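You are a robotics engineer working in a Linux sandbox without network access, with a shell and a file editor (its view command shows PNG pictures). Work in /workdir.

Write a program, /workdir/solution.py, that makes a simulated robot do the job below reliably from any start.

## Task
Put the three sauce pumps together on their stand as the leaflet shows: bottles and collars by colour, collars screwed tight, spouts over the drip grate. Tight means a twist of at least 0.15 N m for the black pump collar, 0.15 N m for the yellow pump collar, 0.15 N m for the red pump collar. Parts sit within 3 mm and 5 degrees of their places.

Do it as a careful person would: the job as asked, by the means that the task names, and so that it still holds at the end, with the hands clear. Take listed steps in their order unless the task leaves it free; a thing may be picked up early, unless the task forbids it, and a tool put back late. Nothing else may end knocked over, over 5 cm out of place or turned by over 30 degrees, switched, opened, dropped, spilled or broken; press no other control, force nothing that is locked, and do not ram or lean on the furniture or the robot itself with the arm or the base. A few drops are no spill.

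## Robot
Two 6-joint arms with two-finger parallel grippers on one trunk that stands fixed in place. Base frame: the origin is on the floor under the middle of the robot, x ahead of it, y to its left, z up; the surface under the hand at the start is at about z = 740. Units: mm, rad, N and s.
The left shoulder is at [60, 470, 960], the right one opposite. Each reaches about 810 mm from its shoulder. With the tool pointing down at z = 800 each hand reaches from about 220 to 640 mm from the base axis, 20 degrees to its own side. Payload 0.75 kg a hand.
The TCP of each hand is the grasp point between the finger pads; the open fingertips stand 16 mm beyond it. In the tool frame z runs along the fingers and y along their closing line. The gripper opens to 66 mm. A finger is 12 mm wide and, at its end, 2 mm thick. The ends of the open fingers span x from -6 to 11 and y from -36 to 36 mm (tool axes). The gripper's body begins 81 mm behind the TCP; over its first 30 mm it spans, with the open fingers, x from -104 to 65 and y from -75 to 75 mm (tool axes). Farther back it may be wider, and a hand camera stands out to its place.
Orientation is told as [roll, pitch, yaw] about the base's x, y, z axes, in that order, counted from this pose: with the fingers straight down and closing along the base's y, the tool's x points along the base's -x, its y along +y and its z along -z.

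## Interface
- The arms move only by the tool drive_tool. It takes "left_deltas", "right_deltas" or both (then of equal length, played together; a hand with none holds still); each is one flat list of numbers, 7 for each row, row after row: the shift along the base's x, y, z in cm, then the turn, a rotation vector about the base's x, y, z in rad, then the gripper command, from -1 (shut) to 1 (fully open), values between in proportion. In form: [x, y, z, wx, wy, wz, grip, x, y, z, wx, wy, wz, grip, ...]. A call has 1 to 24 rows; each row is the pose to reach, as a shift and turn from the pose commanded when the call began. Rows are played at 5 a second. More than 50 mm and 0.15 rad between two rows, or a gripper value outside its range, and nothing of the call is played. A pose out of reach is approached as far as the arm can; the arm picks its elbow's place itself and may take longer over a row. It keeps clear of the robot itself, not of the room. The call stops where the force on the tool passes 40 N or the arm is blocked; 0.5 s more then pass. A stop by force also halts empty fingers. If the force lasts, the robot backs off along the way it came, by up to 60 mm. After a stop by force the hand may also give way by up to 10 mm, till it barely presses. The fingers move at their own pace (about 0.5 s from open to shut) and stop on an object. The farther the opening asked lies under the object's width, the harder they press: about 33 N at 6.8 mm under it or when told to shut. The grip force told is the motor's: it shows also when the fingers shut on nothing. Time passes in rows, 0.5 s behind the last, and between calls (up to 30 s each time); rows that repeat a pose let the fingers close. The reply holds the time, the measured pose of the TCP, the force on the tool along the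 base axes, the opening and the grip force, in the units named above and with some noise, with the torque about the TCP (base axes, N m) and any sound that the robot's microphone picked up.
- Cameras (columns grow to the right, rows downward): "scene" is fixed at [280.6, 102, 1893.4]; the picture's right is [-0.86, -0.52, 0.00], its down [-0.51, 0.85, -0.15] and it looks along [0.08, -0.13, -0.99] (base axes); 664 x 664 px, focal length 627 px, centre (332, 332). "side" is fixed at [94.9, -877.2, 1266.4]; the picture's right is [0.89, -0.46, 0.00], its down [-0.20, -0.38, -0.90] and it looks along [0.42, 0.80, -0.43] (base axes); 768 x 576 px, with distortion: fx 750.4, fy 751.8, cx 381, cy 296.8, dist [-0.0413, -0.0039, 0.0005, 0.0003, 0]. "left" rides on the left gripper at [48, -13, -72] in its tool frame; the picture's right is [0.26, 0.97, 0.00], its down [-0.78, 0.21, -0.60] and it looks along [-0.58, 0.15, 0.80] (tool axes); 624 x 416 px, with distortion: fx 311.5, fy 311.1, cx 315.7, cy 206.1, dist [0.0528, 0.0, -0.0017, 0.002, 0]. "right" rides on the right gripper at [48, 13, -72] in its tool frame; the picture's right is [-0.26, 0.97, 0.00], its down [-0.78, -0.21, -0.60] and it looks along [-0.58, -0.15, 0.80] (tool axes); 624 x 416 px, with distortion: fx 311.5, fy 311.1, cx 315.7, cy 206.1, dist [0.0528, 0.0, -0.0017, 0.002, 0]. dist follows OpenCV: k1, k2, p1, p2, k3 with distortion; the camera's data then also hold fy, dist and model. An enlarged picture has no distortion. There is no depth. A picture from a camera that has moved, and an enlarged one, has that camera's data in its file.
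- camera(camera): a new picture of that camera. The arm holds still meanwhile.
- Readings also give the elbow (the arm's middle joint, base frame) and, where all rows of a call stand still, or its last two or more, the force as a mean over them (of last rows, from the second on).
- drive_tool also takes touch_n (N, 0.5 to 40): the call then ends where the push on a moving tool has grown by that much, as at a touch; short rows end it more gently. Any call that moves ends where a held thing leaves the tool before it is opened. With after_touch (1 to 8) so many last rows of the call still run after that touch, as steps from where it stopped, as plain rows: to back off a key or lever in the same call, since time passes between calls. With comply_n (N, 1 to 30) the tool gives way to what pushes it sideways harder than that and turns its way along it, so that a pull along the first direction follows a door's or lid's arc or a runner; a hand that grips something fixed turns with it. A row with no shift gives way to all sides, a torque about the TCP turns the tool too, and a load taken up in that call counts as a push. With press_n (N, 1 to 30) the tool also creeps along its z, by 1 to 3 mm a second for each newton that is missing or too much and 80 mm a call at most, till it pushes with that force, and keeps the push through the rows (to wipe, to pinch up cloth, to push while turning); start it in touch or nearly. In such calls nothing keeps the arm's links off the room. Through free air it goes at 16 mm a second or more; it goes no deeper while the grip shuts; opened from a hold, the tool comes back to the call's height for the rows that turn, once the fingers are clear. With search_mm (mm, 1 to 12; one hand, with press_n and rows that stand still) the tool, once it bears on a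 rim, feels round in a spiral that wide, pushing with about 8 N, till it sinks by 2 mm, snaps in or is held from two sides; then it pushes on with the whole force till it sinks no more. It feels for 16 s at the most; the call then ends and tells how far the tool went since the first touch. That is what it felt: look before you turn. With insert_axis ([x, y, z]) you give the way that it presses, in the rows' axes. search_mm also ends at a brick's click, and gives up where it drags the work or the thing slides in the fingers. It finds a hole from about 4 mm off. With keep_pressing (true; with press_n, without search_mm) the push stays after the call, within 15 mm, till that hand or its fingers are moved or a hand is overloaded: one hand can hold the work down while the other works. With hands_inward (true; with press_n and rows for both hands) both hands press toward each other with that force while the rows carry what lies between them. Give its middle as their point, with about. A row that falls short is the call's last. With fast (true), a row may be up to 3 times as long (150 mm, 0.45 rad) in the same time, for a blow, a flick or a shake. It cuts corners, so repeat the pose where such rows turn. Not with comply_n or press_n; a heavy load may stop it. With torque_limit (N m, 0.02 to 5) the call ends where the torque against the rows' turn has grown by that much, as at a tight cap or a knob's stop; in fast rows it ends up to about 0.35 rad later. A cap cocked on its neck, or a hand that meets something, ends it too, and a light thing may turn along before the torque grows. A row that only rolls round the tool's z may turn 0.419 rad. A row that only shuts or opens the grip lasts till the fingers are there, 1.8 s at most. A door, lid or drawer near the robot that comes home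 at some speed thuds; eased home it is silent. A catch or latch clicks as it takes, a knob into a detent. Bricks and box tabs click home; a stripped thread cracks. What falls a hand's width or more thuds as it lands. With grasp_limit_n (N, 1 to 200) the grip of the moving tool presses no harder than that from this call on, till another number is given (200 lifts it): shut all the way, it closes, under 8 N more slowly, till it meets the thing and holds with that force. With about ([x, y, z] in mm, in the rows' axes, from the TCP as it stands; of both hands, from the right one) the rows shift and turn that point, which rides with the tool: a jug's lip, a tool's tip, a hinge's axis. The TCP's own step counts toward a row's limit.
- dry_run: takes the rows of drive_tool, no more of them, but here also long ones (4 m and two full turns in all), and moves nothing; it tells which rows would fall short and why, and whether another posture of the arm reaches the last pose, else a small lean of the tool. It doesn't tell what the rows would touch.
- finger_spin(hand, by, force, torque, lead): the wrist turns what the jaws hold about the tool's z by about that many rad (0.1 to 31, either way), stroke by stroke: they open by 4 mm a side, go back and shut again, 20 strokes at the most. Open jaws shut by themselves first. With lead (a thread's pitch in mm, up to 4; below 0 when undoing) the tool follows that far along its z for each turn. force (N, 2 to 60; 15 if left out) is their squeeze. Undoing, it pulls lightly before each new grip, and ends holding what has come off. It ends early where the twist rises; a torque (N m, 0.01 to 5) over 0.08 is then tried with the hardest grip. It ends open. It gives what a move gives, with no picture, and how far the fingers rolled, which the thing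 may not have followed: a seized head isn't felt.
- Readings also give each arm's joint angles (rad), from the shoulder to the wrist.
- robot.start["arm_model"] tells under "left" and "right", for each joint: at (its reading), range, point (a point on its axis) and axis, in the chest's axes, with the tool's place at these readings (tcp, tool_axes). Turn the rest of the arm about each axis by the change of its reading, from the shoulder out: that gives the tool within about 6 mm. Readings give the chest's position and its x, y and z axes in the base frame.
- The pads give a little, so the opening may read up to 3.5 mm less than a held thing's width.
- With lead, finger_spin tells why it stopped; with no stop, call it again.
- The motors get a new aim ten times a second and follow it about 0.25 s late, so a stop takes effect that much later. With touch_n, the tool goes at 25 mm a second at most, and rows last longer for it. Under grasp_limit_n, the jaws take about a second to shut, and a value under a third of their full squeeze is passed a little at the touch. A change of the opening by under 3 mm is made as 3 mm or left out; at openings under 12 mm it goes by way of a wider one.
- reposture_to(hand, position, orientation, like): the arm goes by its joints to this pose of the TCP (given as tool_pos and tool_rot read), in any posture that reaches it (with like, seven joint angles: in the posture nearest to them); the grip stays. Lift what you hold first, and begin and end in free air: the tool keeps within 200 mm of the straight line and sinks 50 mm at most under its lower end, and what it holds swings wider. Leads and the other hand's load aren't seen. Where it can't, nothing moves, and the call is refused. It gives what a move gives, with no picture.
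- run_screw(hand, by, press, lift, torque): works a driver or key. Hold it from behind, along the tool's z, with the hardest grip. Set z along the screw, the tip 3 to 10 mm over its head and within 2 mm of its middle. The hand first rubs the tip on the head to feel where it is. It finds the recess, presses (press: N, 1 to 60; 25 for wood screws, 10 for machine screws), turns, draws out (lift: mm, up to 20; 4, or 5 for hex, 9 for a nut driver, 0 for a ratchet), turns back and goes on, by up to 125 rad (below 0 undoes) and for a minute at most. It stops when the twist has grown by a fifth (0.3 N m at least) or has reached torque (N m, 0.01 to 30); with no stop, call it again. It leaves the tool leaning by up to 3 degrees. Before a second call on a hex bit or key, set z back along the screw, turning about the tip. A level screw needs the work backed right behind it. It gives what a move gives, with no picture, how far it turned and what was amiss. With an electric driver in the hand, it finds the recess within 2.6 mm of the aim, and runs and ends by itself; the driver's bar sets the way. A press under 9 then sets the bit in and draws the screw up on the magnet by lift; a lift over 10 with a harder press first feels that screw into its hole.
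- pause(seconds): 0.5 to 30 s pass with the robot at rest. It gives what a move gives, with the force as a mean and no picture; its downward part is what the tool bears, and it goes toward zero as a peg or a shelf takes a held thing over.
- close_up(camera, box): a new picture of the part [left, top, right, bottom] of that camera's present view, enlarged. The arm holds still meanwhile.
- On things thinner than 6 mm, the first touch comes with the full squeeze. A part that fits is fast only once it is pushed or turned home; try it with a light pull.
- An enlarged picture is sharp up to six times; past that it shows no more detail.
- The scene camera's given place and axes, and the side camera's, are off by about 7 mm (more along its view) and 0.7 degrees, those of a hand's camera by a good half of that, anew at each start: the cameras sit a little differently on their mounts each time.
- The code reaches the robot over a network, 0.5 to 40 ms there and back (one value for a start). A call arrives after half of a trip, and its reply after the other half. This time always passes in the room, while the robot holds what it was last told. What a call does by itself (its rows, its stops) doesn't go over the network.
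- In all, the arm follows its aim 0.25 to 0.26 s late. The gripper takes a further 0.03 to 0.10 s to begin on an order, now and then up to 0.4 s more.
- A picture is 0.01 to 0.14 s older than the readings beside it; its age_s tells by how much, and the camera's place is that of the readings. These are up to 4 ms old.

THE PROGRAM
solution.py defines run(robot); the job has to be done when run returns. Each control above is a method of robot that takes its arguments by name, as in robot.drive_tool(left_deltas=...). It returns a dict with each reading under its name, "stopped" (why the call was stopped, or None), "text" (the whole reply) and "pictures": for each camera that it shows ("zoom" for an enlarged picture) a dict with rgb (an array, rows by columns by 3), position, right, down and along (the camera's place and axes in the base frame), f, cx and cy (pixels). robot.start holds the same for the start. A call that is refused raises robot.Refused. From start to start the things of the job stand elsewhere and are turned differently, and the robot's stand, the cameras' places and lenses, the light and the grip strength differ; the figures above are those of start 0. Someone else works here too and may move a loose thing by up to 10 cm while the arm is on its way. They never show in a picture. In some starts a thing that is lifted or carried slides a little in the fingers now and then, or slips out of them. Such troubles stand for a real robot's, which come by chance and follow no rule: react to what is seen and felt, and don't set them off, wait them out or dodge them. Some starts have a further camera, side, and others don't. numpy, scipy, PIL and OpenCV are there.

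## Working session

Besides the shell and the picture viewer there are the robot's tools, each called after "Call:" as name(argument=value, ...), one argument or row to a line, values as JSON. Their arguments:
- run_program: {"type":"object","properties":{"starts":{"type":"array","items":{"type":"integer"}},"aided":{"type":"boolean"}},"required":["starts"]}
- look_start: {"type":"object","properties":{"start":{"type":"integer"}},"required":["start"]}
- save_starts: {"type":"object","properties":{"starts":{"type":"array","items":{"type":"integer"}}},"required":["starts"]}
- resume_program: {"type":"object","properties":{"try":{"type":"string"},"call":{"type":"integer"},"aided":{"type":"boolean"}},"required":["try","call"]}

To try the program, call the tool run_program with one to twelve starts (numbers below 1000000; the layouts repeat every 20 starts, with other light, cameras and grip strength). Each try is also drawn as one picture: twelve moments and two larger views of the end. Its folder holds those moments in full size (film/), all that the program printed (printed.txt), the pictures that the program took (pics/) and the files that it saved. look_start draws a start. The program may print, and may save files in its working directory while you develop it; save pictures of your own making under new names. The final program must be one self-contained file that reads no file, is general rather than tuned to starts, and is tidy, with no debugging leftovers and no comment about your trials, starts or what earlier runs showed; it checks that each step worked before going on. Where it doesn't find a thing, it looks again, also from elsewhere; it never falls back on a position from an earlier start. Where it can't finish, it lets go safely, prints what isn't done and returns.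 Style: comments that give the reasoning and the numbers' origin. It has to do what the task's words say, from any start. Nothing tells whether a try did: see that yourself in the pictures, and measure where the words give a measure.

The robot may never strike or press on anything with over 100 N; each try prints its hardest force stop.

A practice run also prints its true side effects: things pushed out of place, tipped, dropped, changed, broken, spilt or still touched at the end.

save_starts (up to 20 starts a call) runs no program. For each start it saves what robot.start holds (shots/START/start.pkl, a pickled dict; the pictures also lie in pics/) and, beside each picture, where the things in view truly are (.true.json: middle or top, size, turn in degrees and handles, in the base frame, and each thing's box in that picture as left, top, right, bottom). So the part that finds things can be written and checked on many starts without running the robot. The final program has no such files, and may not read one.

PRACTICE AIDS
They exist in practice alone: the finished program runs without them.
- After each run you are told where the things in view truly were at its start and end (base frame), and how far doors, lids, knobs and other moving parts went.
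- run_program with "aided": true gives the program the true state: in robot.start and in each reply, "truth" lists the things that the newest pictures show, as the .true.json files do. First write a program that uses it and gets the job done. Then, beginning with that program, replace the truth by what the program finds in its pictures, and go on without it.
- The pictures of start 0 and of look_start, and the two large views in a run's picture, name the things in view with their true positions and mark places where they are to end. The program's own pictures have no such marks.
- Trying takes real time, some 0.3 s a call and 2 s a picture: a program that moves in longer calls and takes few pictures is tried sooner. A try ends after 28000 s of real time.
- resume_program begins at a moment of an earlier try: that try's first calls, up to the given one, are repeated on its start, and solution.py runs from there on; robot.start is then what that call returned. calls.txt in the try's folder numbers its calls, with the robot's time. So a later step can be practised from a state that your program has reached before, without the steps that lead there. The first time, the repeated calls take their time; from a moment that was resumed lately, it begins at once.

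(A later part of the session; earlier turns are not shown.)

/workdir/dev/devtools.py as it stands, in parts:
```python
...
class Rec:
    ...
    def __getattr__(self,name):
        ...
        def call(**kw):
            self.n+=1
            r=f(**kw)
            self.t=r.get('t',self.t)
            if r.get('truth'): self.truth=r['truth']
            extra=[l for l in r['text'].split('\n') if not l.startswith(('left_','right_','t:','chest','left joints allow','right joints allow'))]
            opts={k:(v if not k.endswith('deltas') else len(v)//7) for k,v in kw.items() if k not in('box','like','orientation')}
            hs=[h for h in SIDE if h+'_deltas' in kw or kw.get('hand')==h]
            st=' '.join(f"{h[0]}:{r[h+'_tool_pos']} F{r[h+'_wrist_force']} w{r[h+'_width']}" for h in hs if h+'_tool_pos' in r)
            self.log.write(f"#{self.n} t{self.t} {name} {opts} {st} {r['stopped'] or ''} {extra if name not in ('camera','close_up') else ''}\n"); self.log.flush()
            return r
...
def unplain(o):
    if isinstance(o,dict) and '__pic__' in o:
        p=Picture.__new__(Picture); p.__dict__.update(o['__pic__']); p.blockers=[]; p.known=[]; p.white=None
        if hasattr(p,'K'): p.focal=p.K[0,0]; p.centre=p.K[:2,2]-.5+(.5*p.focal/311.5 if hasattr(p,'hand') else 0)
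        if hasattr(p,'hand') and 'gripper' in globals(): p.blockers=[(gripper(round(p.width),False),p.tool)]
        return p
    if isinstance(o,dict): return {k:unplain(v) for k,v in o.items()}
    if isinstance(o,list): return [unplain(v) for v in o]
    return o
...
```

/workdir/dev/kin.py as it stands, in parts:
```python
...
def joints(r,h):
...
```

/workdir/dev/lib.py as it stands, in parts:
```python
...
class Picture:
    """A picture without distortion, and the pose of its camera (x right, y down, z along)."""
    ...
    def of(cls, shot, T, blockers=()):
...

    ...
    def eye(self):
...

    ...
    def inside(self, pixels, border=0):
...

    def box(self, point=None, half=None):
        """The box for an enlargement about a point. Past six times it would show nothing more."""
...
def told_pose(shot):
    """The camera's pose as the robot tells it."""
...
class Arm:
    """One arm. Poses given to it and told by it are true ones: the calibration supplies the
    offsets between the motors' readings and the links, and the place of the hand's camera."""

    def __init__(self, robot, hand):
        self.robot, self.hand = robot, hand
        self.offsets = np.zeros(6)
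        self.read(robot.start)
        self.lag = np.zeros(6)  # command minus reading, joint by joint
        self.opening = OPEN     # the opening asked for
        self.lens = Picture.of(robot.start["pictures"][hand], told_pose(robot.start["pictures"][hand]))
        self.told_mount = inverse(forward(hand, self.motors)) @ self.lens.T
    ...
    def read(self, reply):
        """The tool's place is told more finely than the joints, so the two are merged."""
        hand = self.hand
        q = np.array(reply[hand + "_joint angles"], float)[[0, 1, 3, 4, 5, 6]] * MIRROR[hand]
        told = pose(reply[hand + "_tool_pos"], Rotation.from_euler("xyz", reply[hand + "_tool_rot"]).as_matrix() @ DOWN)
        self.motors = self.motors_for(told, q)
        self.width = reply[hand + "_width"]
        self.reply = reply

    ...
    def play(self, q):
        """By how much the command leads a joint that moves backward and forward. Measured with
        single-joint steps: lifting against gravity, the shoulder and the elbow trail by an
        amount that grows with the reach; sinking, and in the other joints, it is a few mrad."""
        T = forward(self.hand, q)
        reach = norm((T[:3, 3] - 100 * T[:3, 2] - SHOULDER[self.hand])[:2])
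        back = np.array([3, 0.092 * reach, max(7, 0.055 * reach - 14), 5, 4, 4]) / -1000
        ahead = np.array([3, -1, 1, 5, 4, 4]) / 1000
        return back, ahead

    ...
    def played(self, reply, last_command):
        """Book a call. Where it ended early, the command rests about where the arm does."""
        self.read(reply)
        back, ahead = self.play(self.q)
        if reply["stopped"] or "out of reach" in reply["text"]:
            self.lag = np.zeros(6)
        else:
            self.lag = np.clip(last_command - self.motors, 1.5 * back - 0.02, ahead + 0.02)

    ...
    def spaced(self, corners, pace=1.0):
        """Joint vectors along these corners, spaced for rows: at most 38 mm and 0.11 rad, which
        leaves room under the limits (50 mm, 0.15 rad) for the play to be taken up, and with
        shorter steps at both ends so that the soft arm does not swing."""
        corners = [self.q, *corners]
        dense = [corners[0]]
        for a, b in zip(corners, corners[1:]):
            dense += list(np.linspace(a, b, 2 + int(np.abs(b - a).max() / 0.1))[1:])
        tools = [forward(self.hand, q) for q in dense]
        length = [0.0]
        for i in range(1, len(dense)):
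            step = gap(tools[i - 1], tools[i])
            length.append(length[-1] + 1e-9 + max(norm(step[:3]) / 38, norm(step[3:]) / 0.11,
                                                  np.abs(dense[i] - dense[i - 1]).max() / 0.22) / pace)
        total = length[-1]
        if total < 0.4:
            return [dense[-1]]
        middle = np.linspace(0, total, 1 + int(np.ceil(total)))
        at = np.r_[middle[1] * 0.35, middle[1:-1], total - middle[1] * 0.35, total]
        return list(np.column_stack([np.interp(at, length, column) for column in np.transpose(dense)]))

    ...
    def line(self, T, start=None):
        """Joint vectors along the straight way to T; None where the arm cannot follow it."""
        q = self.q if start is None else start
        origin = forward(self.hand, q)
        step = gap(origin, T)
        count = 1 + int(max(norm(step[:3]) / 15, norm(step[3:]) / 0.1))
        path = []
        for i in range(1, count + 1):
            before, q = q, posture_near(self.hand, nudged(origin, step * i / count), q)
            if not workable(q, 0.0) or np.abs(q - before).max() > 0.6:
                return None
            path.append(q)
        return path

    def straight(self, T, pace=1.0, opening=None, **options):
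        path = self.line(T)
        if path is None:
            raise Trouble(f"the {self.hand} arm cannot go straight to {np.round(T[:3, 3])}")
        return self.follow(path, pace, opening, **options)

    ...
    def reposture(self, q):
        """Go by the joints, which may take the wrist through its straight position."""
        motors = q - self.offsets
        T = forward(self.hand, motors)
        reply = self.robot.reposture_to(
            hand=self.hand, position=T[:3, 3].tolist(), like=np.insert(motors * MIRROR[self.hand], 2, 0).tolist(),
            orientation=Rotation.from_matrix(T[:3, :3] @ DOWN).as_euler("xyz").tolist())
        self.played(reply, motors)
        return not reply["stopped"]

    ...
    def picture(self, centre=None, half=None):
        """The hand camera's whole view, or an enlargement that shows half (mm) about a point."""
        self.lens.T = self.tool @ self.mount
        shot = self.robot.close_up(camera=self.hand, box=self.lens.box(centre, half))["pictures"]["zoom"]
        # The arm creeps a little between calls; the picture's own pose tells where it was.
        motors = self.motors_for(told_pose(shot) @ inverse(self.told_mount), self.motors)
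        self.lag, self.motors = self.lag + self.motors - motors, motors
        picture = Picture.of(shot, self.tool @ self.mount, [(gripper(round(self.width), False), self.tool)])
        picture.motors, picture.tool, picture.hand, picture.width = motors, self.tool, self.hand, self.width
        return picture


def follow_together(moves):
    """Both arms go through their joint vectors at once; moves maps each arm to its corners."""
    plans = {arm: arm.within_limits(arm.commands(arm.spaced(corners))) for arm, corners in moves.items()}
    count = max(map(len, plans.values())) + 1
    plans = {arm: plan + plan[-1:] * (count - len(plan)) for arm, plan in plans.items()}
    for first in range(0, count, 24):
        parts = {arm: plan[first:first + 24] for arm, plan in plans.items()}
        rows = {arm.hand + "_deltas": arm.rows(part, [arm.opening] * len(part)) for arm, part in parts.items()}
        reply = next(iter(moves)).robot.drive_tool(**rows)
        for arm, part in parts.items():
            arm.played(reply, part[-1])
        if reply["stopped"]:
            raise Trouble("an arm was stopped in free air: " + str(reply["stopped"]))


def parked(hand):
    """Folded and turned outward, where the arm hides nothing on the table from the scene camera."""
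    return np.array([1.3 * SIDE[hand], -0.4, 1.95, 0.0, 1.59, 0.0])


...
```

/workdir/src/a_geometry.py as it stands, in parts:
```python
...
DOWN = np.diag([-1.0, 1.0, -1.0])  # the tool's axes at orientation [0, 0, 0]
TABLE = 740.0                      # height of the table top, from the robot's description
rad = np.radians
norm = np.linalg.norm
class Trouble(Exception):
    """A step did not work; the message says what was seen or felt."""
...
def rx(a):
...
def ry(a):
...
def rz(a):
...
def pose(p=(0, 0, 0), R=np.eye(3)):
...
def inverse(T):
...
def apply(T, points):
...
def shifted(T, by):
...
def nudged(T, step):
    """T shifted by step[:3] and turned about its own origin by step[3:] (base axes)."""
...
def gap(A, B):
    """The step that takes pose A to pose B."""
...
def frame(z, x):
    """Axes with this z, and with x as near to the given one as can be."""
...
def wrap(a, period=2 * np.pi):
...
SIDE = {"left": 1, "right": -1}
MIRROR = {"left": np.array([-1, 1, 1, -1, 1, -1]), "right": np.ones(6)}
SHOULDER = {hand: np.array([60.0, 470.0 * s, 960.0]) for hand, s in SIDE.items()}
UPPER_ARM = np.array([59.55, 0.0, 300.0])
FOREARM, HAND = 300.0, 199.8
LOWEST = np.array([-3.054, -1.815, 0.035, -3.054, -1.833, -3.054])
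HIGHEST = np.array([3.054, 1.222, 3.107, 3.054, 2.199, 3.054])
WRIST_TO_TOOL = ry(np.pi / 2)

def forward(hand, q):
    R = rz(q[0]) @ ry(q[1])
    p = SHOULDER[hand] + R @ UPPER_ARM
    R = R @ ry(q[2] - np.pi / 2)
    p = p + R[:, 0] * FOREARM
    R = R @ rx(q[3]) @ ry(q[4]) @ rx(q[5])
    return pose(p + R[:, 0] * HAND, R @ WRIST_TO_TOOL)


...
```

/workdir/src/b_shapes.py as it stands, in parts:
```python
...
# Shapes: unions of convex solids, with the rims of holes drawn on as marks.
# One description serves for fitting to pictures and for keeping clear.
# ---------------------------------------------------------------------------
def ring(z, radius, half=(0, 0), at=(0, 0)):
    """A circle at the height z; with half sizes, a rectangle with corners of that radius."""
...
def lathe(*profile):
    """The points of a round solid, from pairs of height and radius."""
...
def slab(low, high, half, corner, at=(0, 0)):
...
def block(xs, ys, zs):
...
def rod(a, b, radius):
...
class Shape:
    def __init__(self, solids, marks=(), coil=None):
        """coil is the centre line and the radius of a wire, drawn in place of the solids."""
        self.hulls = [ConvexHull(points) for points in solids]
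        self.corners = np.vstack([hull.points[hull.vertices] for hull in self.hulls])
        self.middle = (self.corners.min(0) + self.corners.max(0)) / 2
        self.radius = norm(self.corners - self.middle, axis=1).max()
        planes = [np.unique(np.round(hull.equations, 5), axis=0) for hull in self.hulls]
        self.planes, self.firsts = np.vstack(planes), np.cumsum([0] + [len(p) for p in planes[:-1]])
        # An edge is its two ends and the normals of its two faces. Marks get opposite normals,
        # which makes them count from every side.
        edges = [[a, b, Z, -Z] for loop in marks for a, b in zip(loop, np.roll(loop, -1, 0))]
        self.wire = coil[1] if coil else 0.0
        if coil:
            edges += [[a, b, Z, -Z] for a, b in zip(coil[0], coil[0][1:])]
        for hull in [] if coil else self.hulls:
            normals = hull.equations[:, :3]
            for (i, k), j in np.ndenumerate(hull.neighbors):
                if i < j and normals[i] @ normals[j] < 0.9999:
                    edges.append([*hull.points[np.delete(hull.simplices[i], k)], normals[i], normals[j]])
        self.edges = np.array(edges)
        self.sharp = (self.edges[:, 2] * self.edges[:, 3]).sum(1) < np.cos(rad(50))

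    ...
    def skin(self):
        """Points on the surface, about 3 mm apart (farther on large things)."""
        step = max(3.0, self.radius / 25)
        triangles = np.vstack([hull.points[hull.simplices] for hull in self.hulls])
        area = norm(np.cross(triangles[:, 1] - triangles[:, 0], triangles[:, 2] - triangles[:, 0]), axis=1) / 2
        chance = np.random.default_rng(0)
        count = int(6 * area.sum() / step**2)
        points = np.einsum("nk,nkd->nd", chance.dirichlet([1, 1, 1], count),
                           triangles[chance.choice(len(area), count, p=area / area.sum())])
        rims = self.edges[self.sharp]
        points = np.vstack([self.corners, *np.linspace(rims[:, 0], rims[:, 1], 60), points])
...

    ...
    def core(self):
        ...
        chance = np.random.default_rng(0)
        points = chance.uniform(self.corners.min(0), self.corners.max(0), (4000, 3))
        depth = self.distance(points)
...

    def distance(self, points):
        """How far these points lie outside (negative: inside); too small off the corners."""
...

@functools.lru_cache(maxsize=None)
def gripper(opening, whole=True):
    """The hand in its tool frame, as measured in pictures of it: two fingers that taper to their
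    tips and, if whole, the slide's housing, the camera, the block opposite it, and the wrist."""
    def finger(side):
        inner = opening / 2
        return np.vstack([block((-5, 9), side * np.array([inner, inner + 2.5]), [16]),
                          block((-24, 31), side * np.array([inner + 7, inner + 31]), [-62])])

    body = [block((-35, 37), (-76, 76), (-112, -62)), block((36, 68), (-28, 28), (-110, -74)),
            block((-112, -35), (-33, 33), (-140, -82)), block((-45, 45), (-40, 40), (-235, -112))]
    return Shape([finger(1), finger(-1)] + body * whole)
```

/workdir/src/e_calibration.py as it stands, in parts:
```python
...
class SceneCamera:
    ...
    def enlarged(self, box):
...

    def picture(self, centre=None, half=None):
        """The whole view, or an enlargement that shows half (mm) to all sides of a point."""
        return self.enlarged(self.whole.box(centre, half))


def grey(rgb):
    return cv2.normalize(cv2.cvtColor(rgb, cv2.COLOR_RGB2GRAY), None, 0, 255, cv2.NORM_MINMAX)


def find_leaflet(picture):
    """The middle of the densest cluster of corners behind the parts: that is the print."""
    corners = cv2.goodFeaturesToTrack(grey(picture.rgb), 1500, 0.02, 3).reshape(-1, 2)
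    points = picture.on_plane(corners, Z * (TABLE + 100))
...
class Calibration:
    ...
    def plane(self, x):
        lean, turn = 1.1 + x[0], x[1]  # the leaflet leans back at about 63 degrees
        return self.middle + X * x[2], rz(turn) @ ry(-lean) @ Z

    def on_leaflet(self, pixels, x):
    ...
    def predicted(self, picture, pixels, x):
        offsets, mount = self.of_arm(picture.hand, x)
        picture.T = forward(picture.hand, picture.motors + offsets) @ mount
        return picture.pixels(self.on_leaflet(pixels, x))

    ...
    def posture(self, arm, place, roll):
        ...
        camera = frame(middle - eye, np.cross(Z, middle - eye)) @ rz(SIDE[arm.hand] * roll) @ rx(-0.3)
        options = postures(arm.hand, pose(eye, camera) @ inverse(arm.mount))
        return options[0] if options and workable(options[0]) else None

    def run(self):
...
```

```bash
cd /workdir && cat $(ls -d runs/* | tail -1)/log.txt
```

```text
l 0 (0.0 6.1 11.6) (-0.4 2.7 3.8) (-0.3 0.2 1.7) (0.2 0.1 1.3) (0.0 -0.1 1.3) (0.2 -0.2 1.0) rot6 | (-0.1 -0.1 -2.0) (-0.3 -0.3 -4.7) (-0.4 -0.1 -7.7)
l 0 (-0.1 5.9 10.8) (0.7 2.7 9.2) (-0.9 0.6 0.8) (-1.0 0.2 0.9) (-0.8 0.1 1.3) (1.2 -0.2 3.9) rot10 | (2.2 -1.2 1.4) (2.9 -0.9 0.8) (3.0 -1.0 -1.1)
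l 0.6 (-0.3 7.0 12.6) (-0.4 3.6 8.7) (-0.5 0.6 8.4) (0.7 0.7 8.2) (0.6 -0.5 7.3) (-1.0 -0.3 1.5) rot10 | (0.5 -0.8 1.5) (0.9 -0.9 -1.0) (-0.1 -1.1 -4.4)
l 0.6 (-1.3 7.4 8.3) (-0.5 3.4 2.9) (-0.4 1.0 1.9) (-0.8 -0.4 -3.0) (-0.4 -1.8 -2.8) (-0.3 -0.8 -2.7) rot12 | (0.8 -0.8 -2.3) (2.1 -1.1 -1.7) (2.7 -1.0 -3.1)
l 0.9 (-0.1 7.8 12.1) (-0.1 2.6 8.8) (-0.2 0.9 6.8) (-0.3 -0.3 5.1) (-0.4 -0.5 5.0) (-0.1 -0.1 4.6) rot17 | (0.6 -0.4 4.0) (0.8 -0.5 1.7) (0.6 -0.6 -0.7)
l 0.9 (-0.2 7.2 9.8) (-0.5 2.6 3.5) (0.3 0.3 1.3) (0.3 -0.0 -0.4) (-0.1 -0.2 -0.8) (-0.2 -0.2 -1.2) rot3 | (-0.2 -0.4 -2.2) (0.0 -0.3 -4.9) (-0.7 -0.6 -8.6)
l 1.4 (-0.1 6.9 9.8) (-0.6 2.0 2.9) (-0.9 1.6 0.2) (-0.9 0.2 -2.8) (-1.0 0.4 -1.8) (-0.3 -0.4 -0.5) rot5 | (0.3 -0.9 -1.2) (0.5 -0.9 -5.0) (0.7 -1.1 -7.6)
l 1.4 (-0.4 7.1 9.1) (-0.3 3.5 2.6) (-0.5 0.5 0.8) (-0.6 0.4 -0.4) (-0.3 -0.6 -1.0) (0.3 -1.4 -0.6) rot8 | (0.5 -1.9 -1.6) (0.2 -0.9 -6.3) (0.2 -0.1 -8.6)
l 0.2 (-0.0 7.4 12.5) (-0.3 2.2 8.4) (0.1 2.0 6.0) (0.4 -0.2 4.9) (0.3 -0.4 4.0) (-0.9 -0.2 -1.3) rot9 | (-0.7 -0.1 -3.5) (0.4 -0.6 -6.0) (-0.3 -0.4 -8.5)
l 0.2 (-0.3 7.6 11.6) (0.4 3.0 4.7) (0.0 0.9 1.2) (0.1 0.3 0.1) (0.1 -0.5 -0.4) (0.3 -0.7 -0.8) rot7 | (0.0 -0.8 -3.1) (0.0 -1.2 -5.0) (-0.8 -0.9 -8.6)
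r 0 (-0.1 6.6 12.0) (-0.6 1.4 5.3) (0.3 1.2 4.4) (0.6 0.1 1.6) (-0.2 -1.1 -0.2) (-0.2 -1.1 -0.1) rot8 | (-0.8 -1.2 -1.9) (-1.2 -1.1 -5.4) (-1.0 -1.2 -6.5)
r 0 (0.4 6.0 13.0) (-0.4 1.8 4.7) (-0.6 0.5 2.5) (0.1 0.3 -0.5) (-0.4 -0.4 3.9) (1.1 -0.4 4.0) rot12 | (1.7 -0.3 2.8) (0.8 -0.3 -1.2) (1.3 -0.5 -3.6)
r 0.6 (-0.5 6.4 13.5) (0.8 1.9 13.1) (0.3 1.7 9.4) (-0.2 -0.5 6.4) (-0.3 -1.5 5.4) (-1.0 -1.7 -1.9) rot4 | (-0.9 -1.5 -3.6) (0.3 -1.5 -3.7) (0.8 -1.3 -6.0)
r 0.6 (-0.5 7.6 7.9) (0.0 2.4 2.8) (-0.2 1.2 0.5) (-0.6 1.1 -2.6) (-0.9 -1.3 -3.2) (-1.8 -1.5 -2.3) rot14 | (-1.5 -1.6 -2.2) (1.3 -2.2 -0.5) (0.4 -1.8 -3.7)
r 0.9 (-0.8 7.1 11.2) (0.5 1.8 13.6) (0.1 0.7 10.9) (-0.5 0.1 6.0) (-0.6 -0.3 -2.8) (-1.3 0.1 -3.3) rot2 | (-1.4 -0.1 -4.1) (-1.2 0.2 -6.7) (-0.2 -0.3 -8.2)
r 0.9 (0.4 6.6 8.9) (0.3 1.4 2.4) (0.1 1.1 1.9) (-0.4 0.6 -1.2) (-0.5 0.1 -1.5) (-0.7 -0.4 -2.0) rot8 | (-0.5 -0.3 -2.1) (0.0 -0.4 -4.2) (-0.3 -0.8 -6.9)
r 1.4 (0.1 7.0 8.9) (-0.1 2.9 3.9) (-0.4 0.9 1.6) (-0.0 -0.3 -0.7) (0.0 -0.7 -0.6) (-0.1 -0.8 -0.9) rot3 | (-0.0 -1.1 -2.4) (-0.1 -1.0 -6.6) (0.3 -1.2 -9.3)
r 1.4 (0.6 6.9 9.2) (0.3 2.6 3.0) (0.1 1.1 1.8) (-0.3 -0.3 0.9) (-0.4 -0.7 -1.2) (-0.1 -0.6 -1.0) rot2 | (0.0 0.0 -2.5) (-0.1 -0.4 -5.7) (-0.3 -0.9 -8.3)
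r 0.2 (-0.4 6.6 12.5) (-0.3 2.4 6.6) (-0.3 1.1 5.2) (0.5 -0.9 4.8) (0.1 -0.9 4.7) (-0.2 -0.6 0.1) rot6 | (0.4 -0.4 -1.9) (0.5 -0.4 -4.4) (1.2 0.1 -7.2)
r 0.2 (-0.3 6.5 11.2) (0.1 2.4 4.2) (0.2 0.5 1.8) (-0.3 0.3 0.3) (-0.3 0.3 -1.3) (0.1 -0.1 -1.3) rot2 | (0.7 -0.4 -2.0) (0.5 -0.5 -5.1) (0.3 -0.2 -8.6)
```

```bash
cd /workdir
python3 - <<'E'
s=open('/workdir/src/a_geometry.py').read()
s=s[:s.index('def forward(hand, q):')]+'''def links(base, q):
    """The poses of the forearm (at the elbow, x along it) and of the tool, for a shoulder at base."""
    R = rz(q[0]) @ ry(q[1])
    forearm = pose(base + R @ UPPER_ARM, R @ ry(q[2] - np.pi / 2))
    R = forearm[:3, :3] @ rx(q[3]) @ ry(q[4]) @ rx(q[5])
    return forearm, pose(apply(forearm, X * FOREARM) + R[:, 0] * HAND, R @ WRIST_TO_TOOL)


def forward(base, q):
    return links(base, q)[1]


def postures(base, T):
    """For each tool pose the two joint vectors (elbow up, wrist bent either way); NaN out of reach."""
    wrist = T[..., :3, 3] - T[..., :3, 2] * HAND - base
    out, span, upper = norm(wrist[..., :2], axis=-1), norm(wrist, axis=-1), norm(UPPER_ARM)
    span = np.where((span > 60) & (span < upper + FOREARM - 1), span, np.nan)
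    rise = np.arctan2(wrist[..., 2], out) + np.arccos((upper**2 + span**2 - FOREARM**2) / (2 * upper * span))
    pitch = np.arctan2(upper * np.sin(rise) - wrist[..., 2], out - upper * np.cos(rise))
    waist, shoulder = np.arctan2(wrist[..., 1], wrist[..., 0]), np.arctan2(UPPER_ARM[2], UPPER_ARM[0]) - rise
    along = np.stack([np.cos(waist) * np.cos(pitch), np.sin(waist) * np.cos(pitch), -np.sin(pitch)], -1)
    across = np.stack([-np.sin(waist), np.cos(waist), 0 * waist], -1)
    M = np.stack([along, across, np.cross(along, across)], -2) @ T[..., :3, :3] @ WRIST_TO_TOOL.T
    bend = np.arccos(np.clip(M[..., 0, 0], -1, 1))
    return np.stack([np.stack([waist, shoulder, pitch - shoulder + np.pi / 2, np.arctan2(s * M[..., 1, 0], -s * M[..., 2, 0]),
                               s * bend, np.arctan2(s * M[..., 0, 1], s * M[..., 0, 2])], -1) for s in (1, -1)], -2)


def posture_near(base, T, like):
    options = like + wrap(postures(base, T) - like)
    return options[np.abs(options - like).sum(1).argmin()]


def jacobian(q):
    T = forward(0, q)
    return np.column_stack([gap(T, forward(0, q + 1e-5 * d)) / 1e-5 for d in np.eye(6)])


def workable(q, spare=0.08):
    """Inside the ranges, and clear of the stretched elbow and of the straight wrist,
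    where small moves of the tool need large ones of the joints."""
    return (np.all((q > LOWEST + spare) & (q < HIGHEST - spare), -1)
            & (q[..., 2] > 0.36 + spare) & (np.abs(q[..., 4]) > 0.17 + spare))


def strain(q):
    """A cost that grows toward those bounds, and with a twisted or upturned wrist."""
    twists = np.abs(q[..., [3, 5]])
    cost = (3 * np.maximum(0.85 - q[..., 2], 0) + 3 * np.maximum(0.6 - np.abs(q[..., 4]), 0) + 0.3 * (q[..., 4] < 0)
            + 2 * np.maximum(twists - 2.5, 0).sum(-1) + twists @ [0.1, 0.03])
    return np.where(workable(q, 0.12), cost, np.inf)
'''
open('/workdir/src/a_geometry.py','w').write(s)

s=open('/workdir/src/b_shapes.py').read()
s=s.replace('''        self.middle = (self.corners.min(0) + self.corners.max(0)) / 2
''','''        self.middle, self.half = (self.corners.min(0) + self.corners.max(0)) / 2, np.ptp(self.corners, axis=0) / 2
''')
s=s.replace("points = chance.uniform(self.corners.min(0), self.corners.max(0), (4000, 3))","points = self.middle + self.half * chance.uniform(-1, 1, (4000, 3))")
s=s.replace("        step = max(3.0, self.radius / 25)\n","        step = max(2.5, self.radius / 28)\n").replace("about 3 mm apart","2.5 mm apart")
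s=s.replace('''@functools.lru_cache(maxsize=None)
def gripper(opening, whole=True):
    """The hand in its tool frame, as measured in pictures of it: two fingers that taper to their
    tips and, if whole, the slide's housing, the camera, the block opposite it, and the wrist."""
    def finger(side):
        inner = opening / 2
        return np.vstack([block((-5, 9), side * np.array([inner, inner + 2.5]), [16]),
                          block((-24, 31), side * np.array([inner + 7, inner + 31]), [-62])])

    body = [block((-35, 37), (-76, 76), (-112, -62)), block((36, 68), (-28, 28), (-110, -74)),
            block((-112, -35), (-33, 33), (-140, -82)), block((-45, 45), (-40, 40), (-235, -112))]
    return Shape([finger(1), finger(-1)] + body * whole)
''','''def clearance(moving, obstacles, enough=10.0, floor=TABLE):
    """The least gap between two lists of shapes with poses, or to the table; at most enough."""
    least = enough
    for shape, T in moving:
        least = min(least, (shape.corners @ T[2, :3]).min() + T[2, 3] - floor)
        back = inverse(T)
        for other, place in obstacles:
            into = back @ place
            pairs = (shape, other, into), (other, shape, inverse(into))
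            if all(np.all(np.abs(apply(M, b.middle) - a.middle) < a.half + np.abs(M[:3, :3]) @ b.half + least) for a, b, M in pairs):
                for a, b, M in pairs:
                    points = apply(M, b.skin)
                    points = points[np.all(np.abs(points - a.middle) < a.half + max(least, 0), axis=1)]
                    least = min(least, a.distance(points).min(initial=least))
    return least


# The hand in its tool frame, as measured in pictures of it: a finger, which tapers to its tip,
# and the slide's housing with the camera, the block opposite that, and the wrist.
TIP = np.array([2.0, 0.0, 16.0])
FINGERS = [Shape([np.vstack([block((-5, 9), (0, 2.5 * s), [16]), block((-24, 31), (7 * s, 31 * s), [-62])])]) for s in (1, -1)]
PALM = Shape([block((-35, 37), (-76, 76), (-112, -62)), block((36, 68), (-28, 28), (-110, -74)),
              block((-112, -35), (-33, 33), (-140, -82)), block((-45, 45), (-40, 40), (-235, -112))])
ARM_TUBE = Shape([block((-30, FOREARM + 30), (-38, 38), (-35, 35))])


def fingers(T, opening):
    return [(finger, shifted(T, T[:3, 1] * s * opening / 2)) for finger, s in zip(FINGERS, (1, -1))]


def gripper(T, opening):
    return [*fingers(T, opening), (PALM, T)]
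''')
open('/workdir/src/b_shapes.py','w').write(s)
E
cat > src/b_things.py <<'E'


# ---------------------------------------------------------------------------
# The things of the job, with the sizes measured in enlarged pictures of them.
# Each has its origin under its middle, and z up as it stands when fitted.
# ---------------------------------------------------------------------------

ROUND = [rz(a) @ Y for a in np.arange(36) * np.pi / 18]  # closing lines across something round


class Kind:
    """symmetry is how often the shape repeats in a turn about z (0: it is round).
    A rest is a direction of the thing that may point up as it lies about; odd rests are rarer.
    A grip is a point, the closing lines through it, the width there, how far the fingertips
    go beyond the point, and a cost.
    seat is the height of the fitted thing over the table, mouth how far above that it meets
    the opening that it goes into, and entry how deep it must be in before it is let go."""

    def __init__(self, name, shape, symmetry, rests, odd_rests=(), grips=(), seat=0.0, mouth=0.0, entry=0.0):
        self.name, self.shape, self.symmetry, self.rests, self.odd_rests = name, shape, symmetry, rests, odd_rests
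        self.grips, self.seat, self.mouth, self.entry = grips, seat, mouth, entry

    @functools.cached_property
    def grasps(self):
        """The tool's poses in the thing's frame, pointed in steps of 10 degrees about each closing
        line, and for each of them the width and the cost."""
        poses, numbers = [], []
        for point, lines, width, depth, cost in self.grips:
            for y in lines:
                first = frame(y, Z if abs(y[2]) < 0.9 else Y)[:, [1, 2, 0]]
                for a in np.arange(36) * np.pi / 18:
                    R = first @ ry(a)
                    poses.append(pose(point + R @ (Z * depth - TIP), R))
                    numbers.append((width, cost))
        return np.array(poses), *np.transpose(numbers)

    def turns(self, free=False):
        """The turns about z that leave it as it is; if free, any."""
        count = 24 if free or not self.symmetry else self.symmetry
        return np.array([pose(R=rz(2 * np.pi * k / count)) for k in range(count)])


def leaning(*degrees):
    return [ry(rad(d)) @ Z for d in degrees]


POCKETS = {"black": (-85, 28.5), "yellow": (0, 28.5), "red": (85, 28.5)}  # as on the leaflet and the labels
PLATE, BLOCK_TOP, GUTTER_Y, NECK_TOP = 4.0, 34.0, -43.5, 106.0

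STAND = Kind("stand", Shape(
    [block((-130, 130), (-67, 67), (0, PLATE)), slab(PLATE, BLOCK_TOP, (128, 37), 5, (0, 28.5))],
    [ring(BLOCK_TOP, 5, (28, 28), at) for at in POCKETS.values()] + [ring(8, 0.1, (113, 19), (0, GUTTER_Y))]), 1, [Z],
    grips=[((x, 28.5, 24), [X, -X], 29, 4, 0) for x in (-42.5, 42.5)])

GUTTER = Kind("gutter", Shape([np.vstack([ring(0, 2, (109.2, 16.2)), slab(1.8, 17, (111, 18), 3)])],
                              [ring(17, 1.5, (109, 16))]), 2, [Z], [Y],
              [((0, 0, 12), [Y, -Y], 36, 4, 0), ((0, 0, 8.5), [Z, -Z], 17, 2, 1)], seat=PLATE, mouth=4, entry=3)

GRATE = Kind("grate", Shape([slab(0, 3, (107, 14), 3), slab(3, 21, (12, 4), 1.2)],
                            [ring(3, 6, at=(28 * k, 0)) for k in (-3, -2, -1, 1, 2, 3)]), 2, [Z], [(0, 0.87, -0.5)],
             [((0, 0, 13), [Y, -Y], 8, 5, 0)], seat=PLATE + 12, mouth=5, entry=3)

BOTTLE = Kind("bottle", Shape(
    [np.vstack([ring(0, 6.5, (25, 25)), slab(2.5, 81.5, (27.5, 27.5), 8), ring(84.5, 8, (22, 22))]),
     lathe((82, 14.5), (102, 14.5))], [ring(102, 10.75)]), 4, [Z, X],
    [rz(a) @ up for up in leaning(10) for a in np.arange(8) * np.pi / 4] + leaning(84, 96),
    [((0, 0, 68), [X, Y, -X, -Y], 55, 6, 0), ((0, 0, 94), ROUND, 29, 5, 0.6)], seat=PLATE, mouth=30, entry=28)

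BARREL = Kind("barrel", Shape([lathe((0, 4), (50, 4)), lathe((50, 4), (56, 10), (90, 10)), lathe((90, 13.5), (93, 13.5))],
                              [ring(93, 6.65)]), 0, leaning(86, 0, 55, 120), leaning(25, 40, 70, 103, 135, 150, 180),
              [((0, 0, 76), ROUND, 20, 4.5, 0), ((0, 0, 71), ROUND, 20, 4.5, 0.2), ((0, 0, 91.5), ROUND, 27, 7, 0.5)],
              seat=NECK_TOP - 90, mouth=90, entry=55)

_turns = np.linspace(0, 7 * 2 * np.pi, 170)
SPRING = Kind("spring", Shape([lathe((0, 6), (22, 6))], coil=(
    np.column_stack([5.4 * np.cos(_turns), 5.4 * np.sin(_turns), np.linspace(0.6, 21.4, len(_turns))]), 0.6)), 0, [Z, X],
    leaning(45), [((0, 0, 16.5), ROUND, 12, 3, 0)], seat=NECK_TOP + 3 - 35, mouth=35, entry=5)

COLLAR = Kind("collar", Shape([lathe((0, 18.6), (17, 18.6)), lathe((17, 9.7), (24, 9.7))],
                              [ring(24, 6.5), ring(0, 15)]), 0, [Z], [X, -Z, *leaning(15)],
              [((0, 0, 10), ROUND, 37.2, 5, 0)], seat=NECK_TOP + 3 - 15, mouth=15, entry=3)

HEAD = Kind("head", Shape(  # the spout points along -y, as it does on the stand
    [lathe((0, 4.8), (1.2, 6), (45.3, 6)), lathe((45.3, 11.8), (46.5, 13), (58.8, 13), (60, 11.8)),
     rod((0, -10, 52.3), (0, -62, 52.3), 3.4), rod((0, -62, 52.3), (0, -69.4, 43.4), 3.4)]), 1,
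    [(1, 0.15, 0.15), (-1, 0.15, 0.15), Z],
    [d for d in itertools.product((-1, 0, 1), repeat=3) if any(d)],
    [((0, 0, 53), [X, -X], 26, 5, 0)] + [((0, 0, z), ROUND, 12, 3.5, 0.3 + (34 - z) / 30) for z in (22, 26, 30, 34)],
    seat=NECK_TOP - 10, mouth=22, entry=6)

BOARD = Kind("board", Shape([slab(0, 8, (160, 135), 14.5)]), 2, [Z])

_rails = ((90, 15, 38, 4.3), (20, 15, 30, 6.4), (-109, 12.5, 12, 6.4))  # x, half width, top, holes' radius
RACK = Kind("rack", Shape(
    [slab(0, 8, (160, 135), 14.5)] + [block((x - w, x + w), (-119, 119), (8, top)) for x, w, top, _ in _rails],
    [ring(top, r, at=(x, y)) for x, _, top, r in _rails for y in (-85, 0, 85)]), 1, [Z])

# An A3 sheet that leans back at 60 degrees on a prop; the origin is the middle of its foot.
LEAFLET = Kind("leaflet", Shape([np.vstack([block((0, 220), (-220, 220), [0]), block([149], (-220, 220), [257])])]), 1, [Z])
E
cat > src/d_arm.py <<'E'


# ---------------------------------------------------------------------------
# Moving an arm
# ---------------------------------------------------------------------------

OPEN = 66.0


class Arm:
    """One arm. Poses given to it and told by it are true ones: the calibration supplies the
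    offsets between the motors' readings and the links, and the place of the hand's camera.
    What error is left is put down to the shoulder's place, and corrected at each close look."""

    def __init__(self, robot, hand):
        self.robot, self.hand = robot, hand
        self.base, self.offsets = SHOULDER[hand], np.zeros(6)
        self.read(robot.start)
        self.lag = np.zeros(6)  # command minus reading, joint by joint
        self.opening = OPEN     # the opening asked for
        self.load = None        # the thing in the fingers,
        self.grasp = None       # and the tool's pose in its frame
        self.lens = Picture.of(robot.start["pictures"][hand], told_pose(robot.start["pictures"][hand]))
        self.told_mount = inverse(forward(self.base, self.motors)) @ self.lens.T
        self.mount = self.told_mount

    def read(self, reply):
        """The tool's place is told more finely than the joints, so the two are merged."""
        hand = self.hand
        q = np.array(reply[hand + "_joint angles"], float)[[0, 1, 3, 4, 5, 6]] * MIRROR[hand]
        told = pose(reply[hand + "_tool_pos"], Rotation.from_euler("xyz", reply[hand + "_tool_rot"]).as_matrix() @ DOWN)
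        self.motors = self.motors_for(told, q)
        self.width = reply[hand + "_width"]
        self.reply = reply

    def motors_for(self, told, q):
        weight = np.r_[[10.0] * 3, [1000.0] * 3]  # one over the steps of 0.1 mm and 1 mrad
        A = np.vstack([jacobian(q) * weight[:, None], 300 * np.eye(6)])
        b = np.r_[gap(forward(SHOULDER[self.hand], q), told) * weight, np.zeros(6)]
        return q + np.linalg.lstsq(A, b, rcond=None)[0]

    @property
    def q(self):
        return self.motors + self.offsets

    @property
    def tool(self):
        return forward(self.base, self.q)

    @property
    def carried(self):
        return self.tool @ inverse(self.grasp)

    def body(self, q=None, opening=None):
        """The shapes and poses of the forearm, the gripper and its load."""
        forearm, tool = links(self.base, self.q if q is None else q)
        load = [(self.load.shape, tool @ inverse(self.grasp))] if self.load else []
        return [(ARM_TUBE, forearm), *gripper(tool, self.width if opening is None else opening), *load]

    def play(self, q):
        """By how much the command leads a joint that moves backward and forward. Measured with
        single-joint steps: lifting against gravity, the shoulder and the elbow trail by an
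        amount that grows with the reach; sinking, and in the other joints, it is a few mrad."""
        reach = norm(apply(forward(0, q), Z * -100)[:2])
        back = np.array([3, 0.092 * reach, max(7, 0.055 * reach - 14), 5, 4, 4]) / -1000
        ahead = np.array([3, -1, 1, 5, 4, 4]) / 1000
        return back, ahead

    def commands(self, path):
        """The motor commands that take the links through these joint vectors. A row that taking
        up the play would make too long (50 mm, 0.15 rad) is split."""
        lag, before, out = self.lag, self.q, [self.motors + self.lag]
        for q in path:
            back, ahead = self.play(q)
            # A step of under 1.5 mrad does not call for all of the play to be taken up.
            share = np.clip(np.abs(q - before) / 0.0015, 0, 1) ** 2
            lag = lag + share * (np.where(q > before, ahead, back) - lag)
            command, before = q - self.offsets + lag, q
            step = gap(forward(0, out[-1]), forward(0, command))
            out += list(np.linspace(out[-1], command, 2 + int(max(norm(step[:3]) / 47, norm(step[3:]) / 0.14)))[1:])
        return out[1:]

    def rows(self, commands):
        start = forward(0, self.motors + self.lag)
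        steps = [gap(start, forward(0, q)) for q in commands]
        return [float(v) for step in steps for v in (*step[:3] / 10, *step[3:], np.clip(2 * self.opening / OPEN - 1, -1, 1))]

    def played(self, reply, last_command=None):
        """Book a call. Where it ended early or led the arm itself, the command rests where the arm does."""
        self.read(reply)
        back, ahead = self.play(self.q)
        if last_command is None or reply["stopped"] or "out of reach" in reply["text"]:
            self.lag = np.zeros(6)
        else:
            self.lag = np.clip(last_command - self.motors, 1.5 * back - 0.02, ahead + 0.03)

    def drive(self, commands, opening=None, **options):
        """Play motor commands in calls of up to 24 rows."""
        self.opening = self.opening if opening is None else opening
        for first in range(0, len(commands), 24):
            part = commands[first:first + 24]
            reply = self.robot.drive_tool(**{self.hand + "_deltas": self.rows(part)}, **options)
            self.played(reply, part[-1])
            if reply["stopped"]:
                raise Trouble(reply["stopped"])

    def spaced(self, corners, pace=1.0):
        """Joint vectors along these corners, spaced for rows: at most 38 mm and 0.11 rad, which
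        leaves room under the limits for the play to be taken up, and with shorter steps at both
        ends so that the soft arm does not swing."""
        dense = [self.q]
        for q in corners:
            dense += list(np.linspace(dense[-1], q, 2 + int(np.abs(q - dense[-1]).max() / 0.1))[1:])
        tools = [forward(0, q) for q in dense]
        length = [0.0]
        for i in range(1, len(dense)):
            step = gap(tools[i - 1], tools[i])
            length.append(length[-1] + 1e-9 + max(norm(step[:3]) / 38, norm(step[3:]) / 0.11,
                                                  np.abs(dense[i] - dense[i - 1]).max() / 0.22) / pace)
        total = length[-1]
        if total < 0.4:
            return [dense[-1]]
        middle = np.linspace(0, total, 1 + int(np.ceil(total)))
        at = np.r_[middle[1] * 0.35, middle[1:-1], total - middle[1] * 0.35, total]
        return list(np.column_stack([np.interp(at, length, column) for column in np.transpose(dense)]))

    def follow(self, corners, pace=1.0, opening=None, **options):
        self.drive(self.commands(self.spaced(corners, pace)), opening, **options)

    def line(self, T, start=None):
        """Joint vectors along the straight way to T; None where the arm cannot follow it."""
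        q = self.q if start is None else start
        origin = forward(self.base, q)
        step = gap(origin, T)
        count = 1 + int(max(norm(step[:3]) / 15, norm(step[3:]) / 0.1))
        path = []
        for i in range(1, count + 1):
            before, q = q, posture_near(self.base, nudged(origin, step * i / count), q)
            if not workable(q, -0.03) or np.abs(q - before).max() > 0.6:
                return None
            path.append(q)
        return path

    def straight(self, T, pace=1.0, opening=None, **options):
        path = self.line(T)
        if path is None:
            raise Trouble(f"the {self.hand} arm cannot go straight to {np.round(T[:3, 3])}")
        self.follow(path, pace, opening, **options)

    def nudge(self, step, opening=None, rows=1, **options):
        """Move the command by a small step, leaving the play as it is taken up."""
        command = self.motors + self.lag
        path = [posture_near(0, nudged(forward(0, command), np.multiply(step, k / rows)), command) for k in range(1, rows + 1)]
        if np.isnan(path).any():
            raise Trouble(f"the {self.hand} arm is at the end of its reach")
        self.drive(path, opening, **options)

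    def close_in(self, T, within=0.8, tries=5, point=np.zeros(3)):
        """Come down on T until this point of the tool is within so many mm of its place (twice that
        in height). Each step covers only part of what is left, so that the joints keep moving one
        way: a joint that turns back loses the correction in its play."""
        for attempt in range(tries + 1):
            miss, off = gap(self.tool, T), apply(T, point) - apply(self.tool, point)
            if norm(off / [1, 1, 2]) < within and norm(miss[3:]) < 0.02:
                return True
            if attempt == tries:
                return False
            turn = np.clip(0.6 * miss[3:], -0.07, 0.07)
            shift = off * [0.9, 0.9, 0.7 if off[2] < -4 else 0.9] - np.cross(turn, self.tool[:3, :3] @ point)
            if off[2] > 2:
                self.straight(shifted(T, Z * 7), pace=0.3)
            else:
                self.nudge(np.r_[np.clip(shift, -25, 25), turn], rows=1 + int(norm(shift) / 8))

    def reposture(self, q):
        """Go by the joints, which may take the wrist through its straight position."""
        motors = q - self.offsets
        T = forward(SHOULDER[self.hand], motors)
        try:
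            reply = self.robot.reposture_to(
                hand=self.hand, position=T[:3, 3].tolist(), like=np.insert(motors * MIRROR[self.hand], 2, 0).tolist(),
                orientation=Rotation.from_matrix(T[:3, :3] @ DOWN).as_euler("xyz").tolist())
        except self.robot.Refused as refusal:
            raise Trouble(str(refusal)) from None
        self.played(reply, motors)
        if reply["stopped"]:
            raise Trouble(reply["stopped"])

    def grip(self, opening, **options):
        self.drive([self.motors + self.lag], opening, **options)

    def picture(self, centre=None, half=None):
        """The hand camera's whole view, or an enlargement that shows half (mm) about a point."""
        self.lens.T = self.tool @ self.mount
        shot = self.robot.close_up(camera=self.hand, box=self.lens.box(centre, half))["pictures"]["zoom"]
        # The arm creeps a little between calls; the picture's own pose tells where it was.
        motors = self.motors_for(told_pose(shot) @ inverse(self.told_mount), self.motors)
        self.lag, self.motors = self.lag + self.motors - motors, motors
        picture = Picture.of(shot, self.tool @ self.mount, fingers(self.tool, self.width))
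        picture.motors, picture.hand = motors, self.hand
        return picture


def follow_together(moves):
    """Both arms go through their joint vectors at once; moves maps each arm to its corners."""
    plans = {arm: arm.commands(arm.spaced(corners)) for arm, corners in moves.items()}
    count = max(map(len, plans.values())) + 1
    plans = {arm: plan + plan[-1:] * (count - len(plan)) for arm, plan in plans.items()}
    for first in range(0, count, 24):
        parts = {arm: plan[first:first + 24] for arm, plan in plans.items()}
        reply = next(iter(moves)).robot.drive_tool(**{arm.hand + "_deltas": arm.rows(part) for arm, part in parts.items()})
        for arm, part in parts.items():
            arm.played(reply, part[-1])
        if reply["stopped"]:
            raise Trouble(reply["stopped"])


def parked(hand):
    """Folded and turned outward, where the arm hides nothing on the table from the scene camera."""
    return np.array([1.3 * SIDE[hand], -0.4, 1.95, 0.0, 1.59, 0.0])
E
python3 - <<'E'
s=open('/workdir/src/e_calibration.py').read()
s=s.replace("picture.T = forward(picture.hand, picture.motors + offsets) @ mount","picture.T = forward(SHOULDER[picture.hand], picture.motors + offsets) @ mount")
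s=s.replace('''        options = postures(arm.hand, pose(eye, camera) @ inverse(arm.mount))
        return options[0] if options and workable(options[0]) else None
''','''        q = postures(arm.base, pose(eye, camera) @ inverse(arm.mount))[0]
        return q if workable(q) else None

    def leaflet(self):
        """The leaflet's pose: the middle of its foot, from the print's outermost corners."""
        point, normal = self.plane(self.x)
        R = frame(Z, -normal)
        corners = self.on_leaflet(np.vstack([here for _, here, _ in self.views]), self.x)
        across = (corners - point) @ R[:, 1]
        foot = point + R[:, 1] * (across.min() + across.max()) / 2 + Z * (TABLE - point[2])
        return pose(foot + R[:, 0] * ((point - foot) @ normal / (R[:, 0] @ normal)), R)
''')
s=s.replace("lean, turn = 1.1 + x[0], x[1]  # the leaflet leans back at about 63 degrees","lean, turn = rad(60) + x[0], x[1]")
s=s.replace('''    def picture(self, centre=None, half=None):
        """The whole view, or an enlargement that shows half (mm) to all sides of a point."""
        return self.enlarged(self.whole.box(centre, half))
''','''    def picture(self, centre=None, half=None):
        """The whole view, or an enlargement that shows half (mm) to all sides of a point."""
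        return self.enlarged(self.whole.box(centre, half))

    def tiles(self, low, high):
        """Fourfold enlargements that cover a rectangle of the table."""
        xs, ys = np.meshgrid(*np.linspace(low, high, 30).T)
        pixels = self.whole.pixels(np.column_stack([xs.ravel(), ys.ravel(), np.full(xs.size, TABLE + 30)]))
        size = self.whole.size / 4
        return [self.enlarged(np.r_[cell * size, (cell + 1) * size].tolist())
                for cell in np.unique(pixels[self.whole.inside(pixels)] // size, axis=0)]
''')
open('/workdir/src/e_calibration.py','w').write(s)
s=open('/workdir/dev/devtools.py').read()
s=s.replace("if hasattr(p,'hand') and 'gripper' in globals(): p.blockers=[(gripper(round(p.width),False),p.tool)]","if hasattr(p,'tool'): p.blockers=fingers(p.tool,p.width)")
open('/workdir/dev/devtools.py','w').write(s)
E
```

```text
(no output)
```

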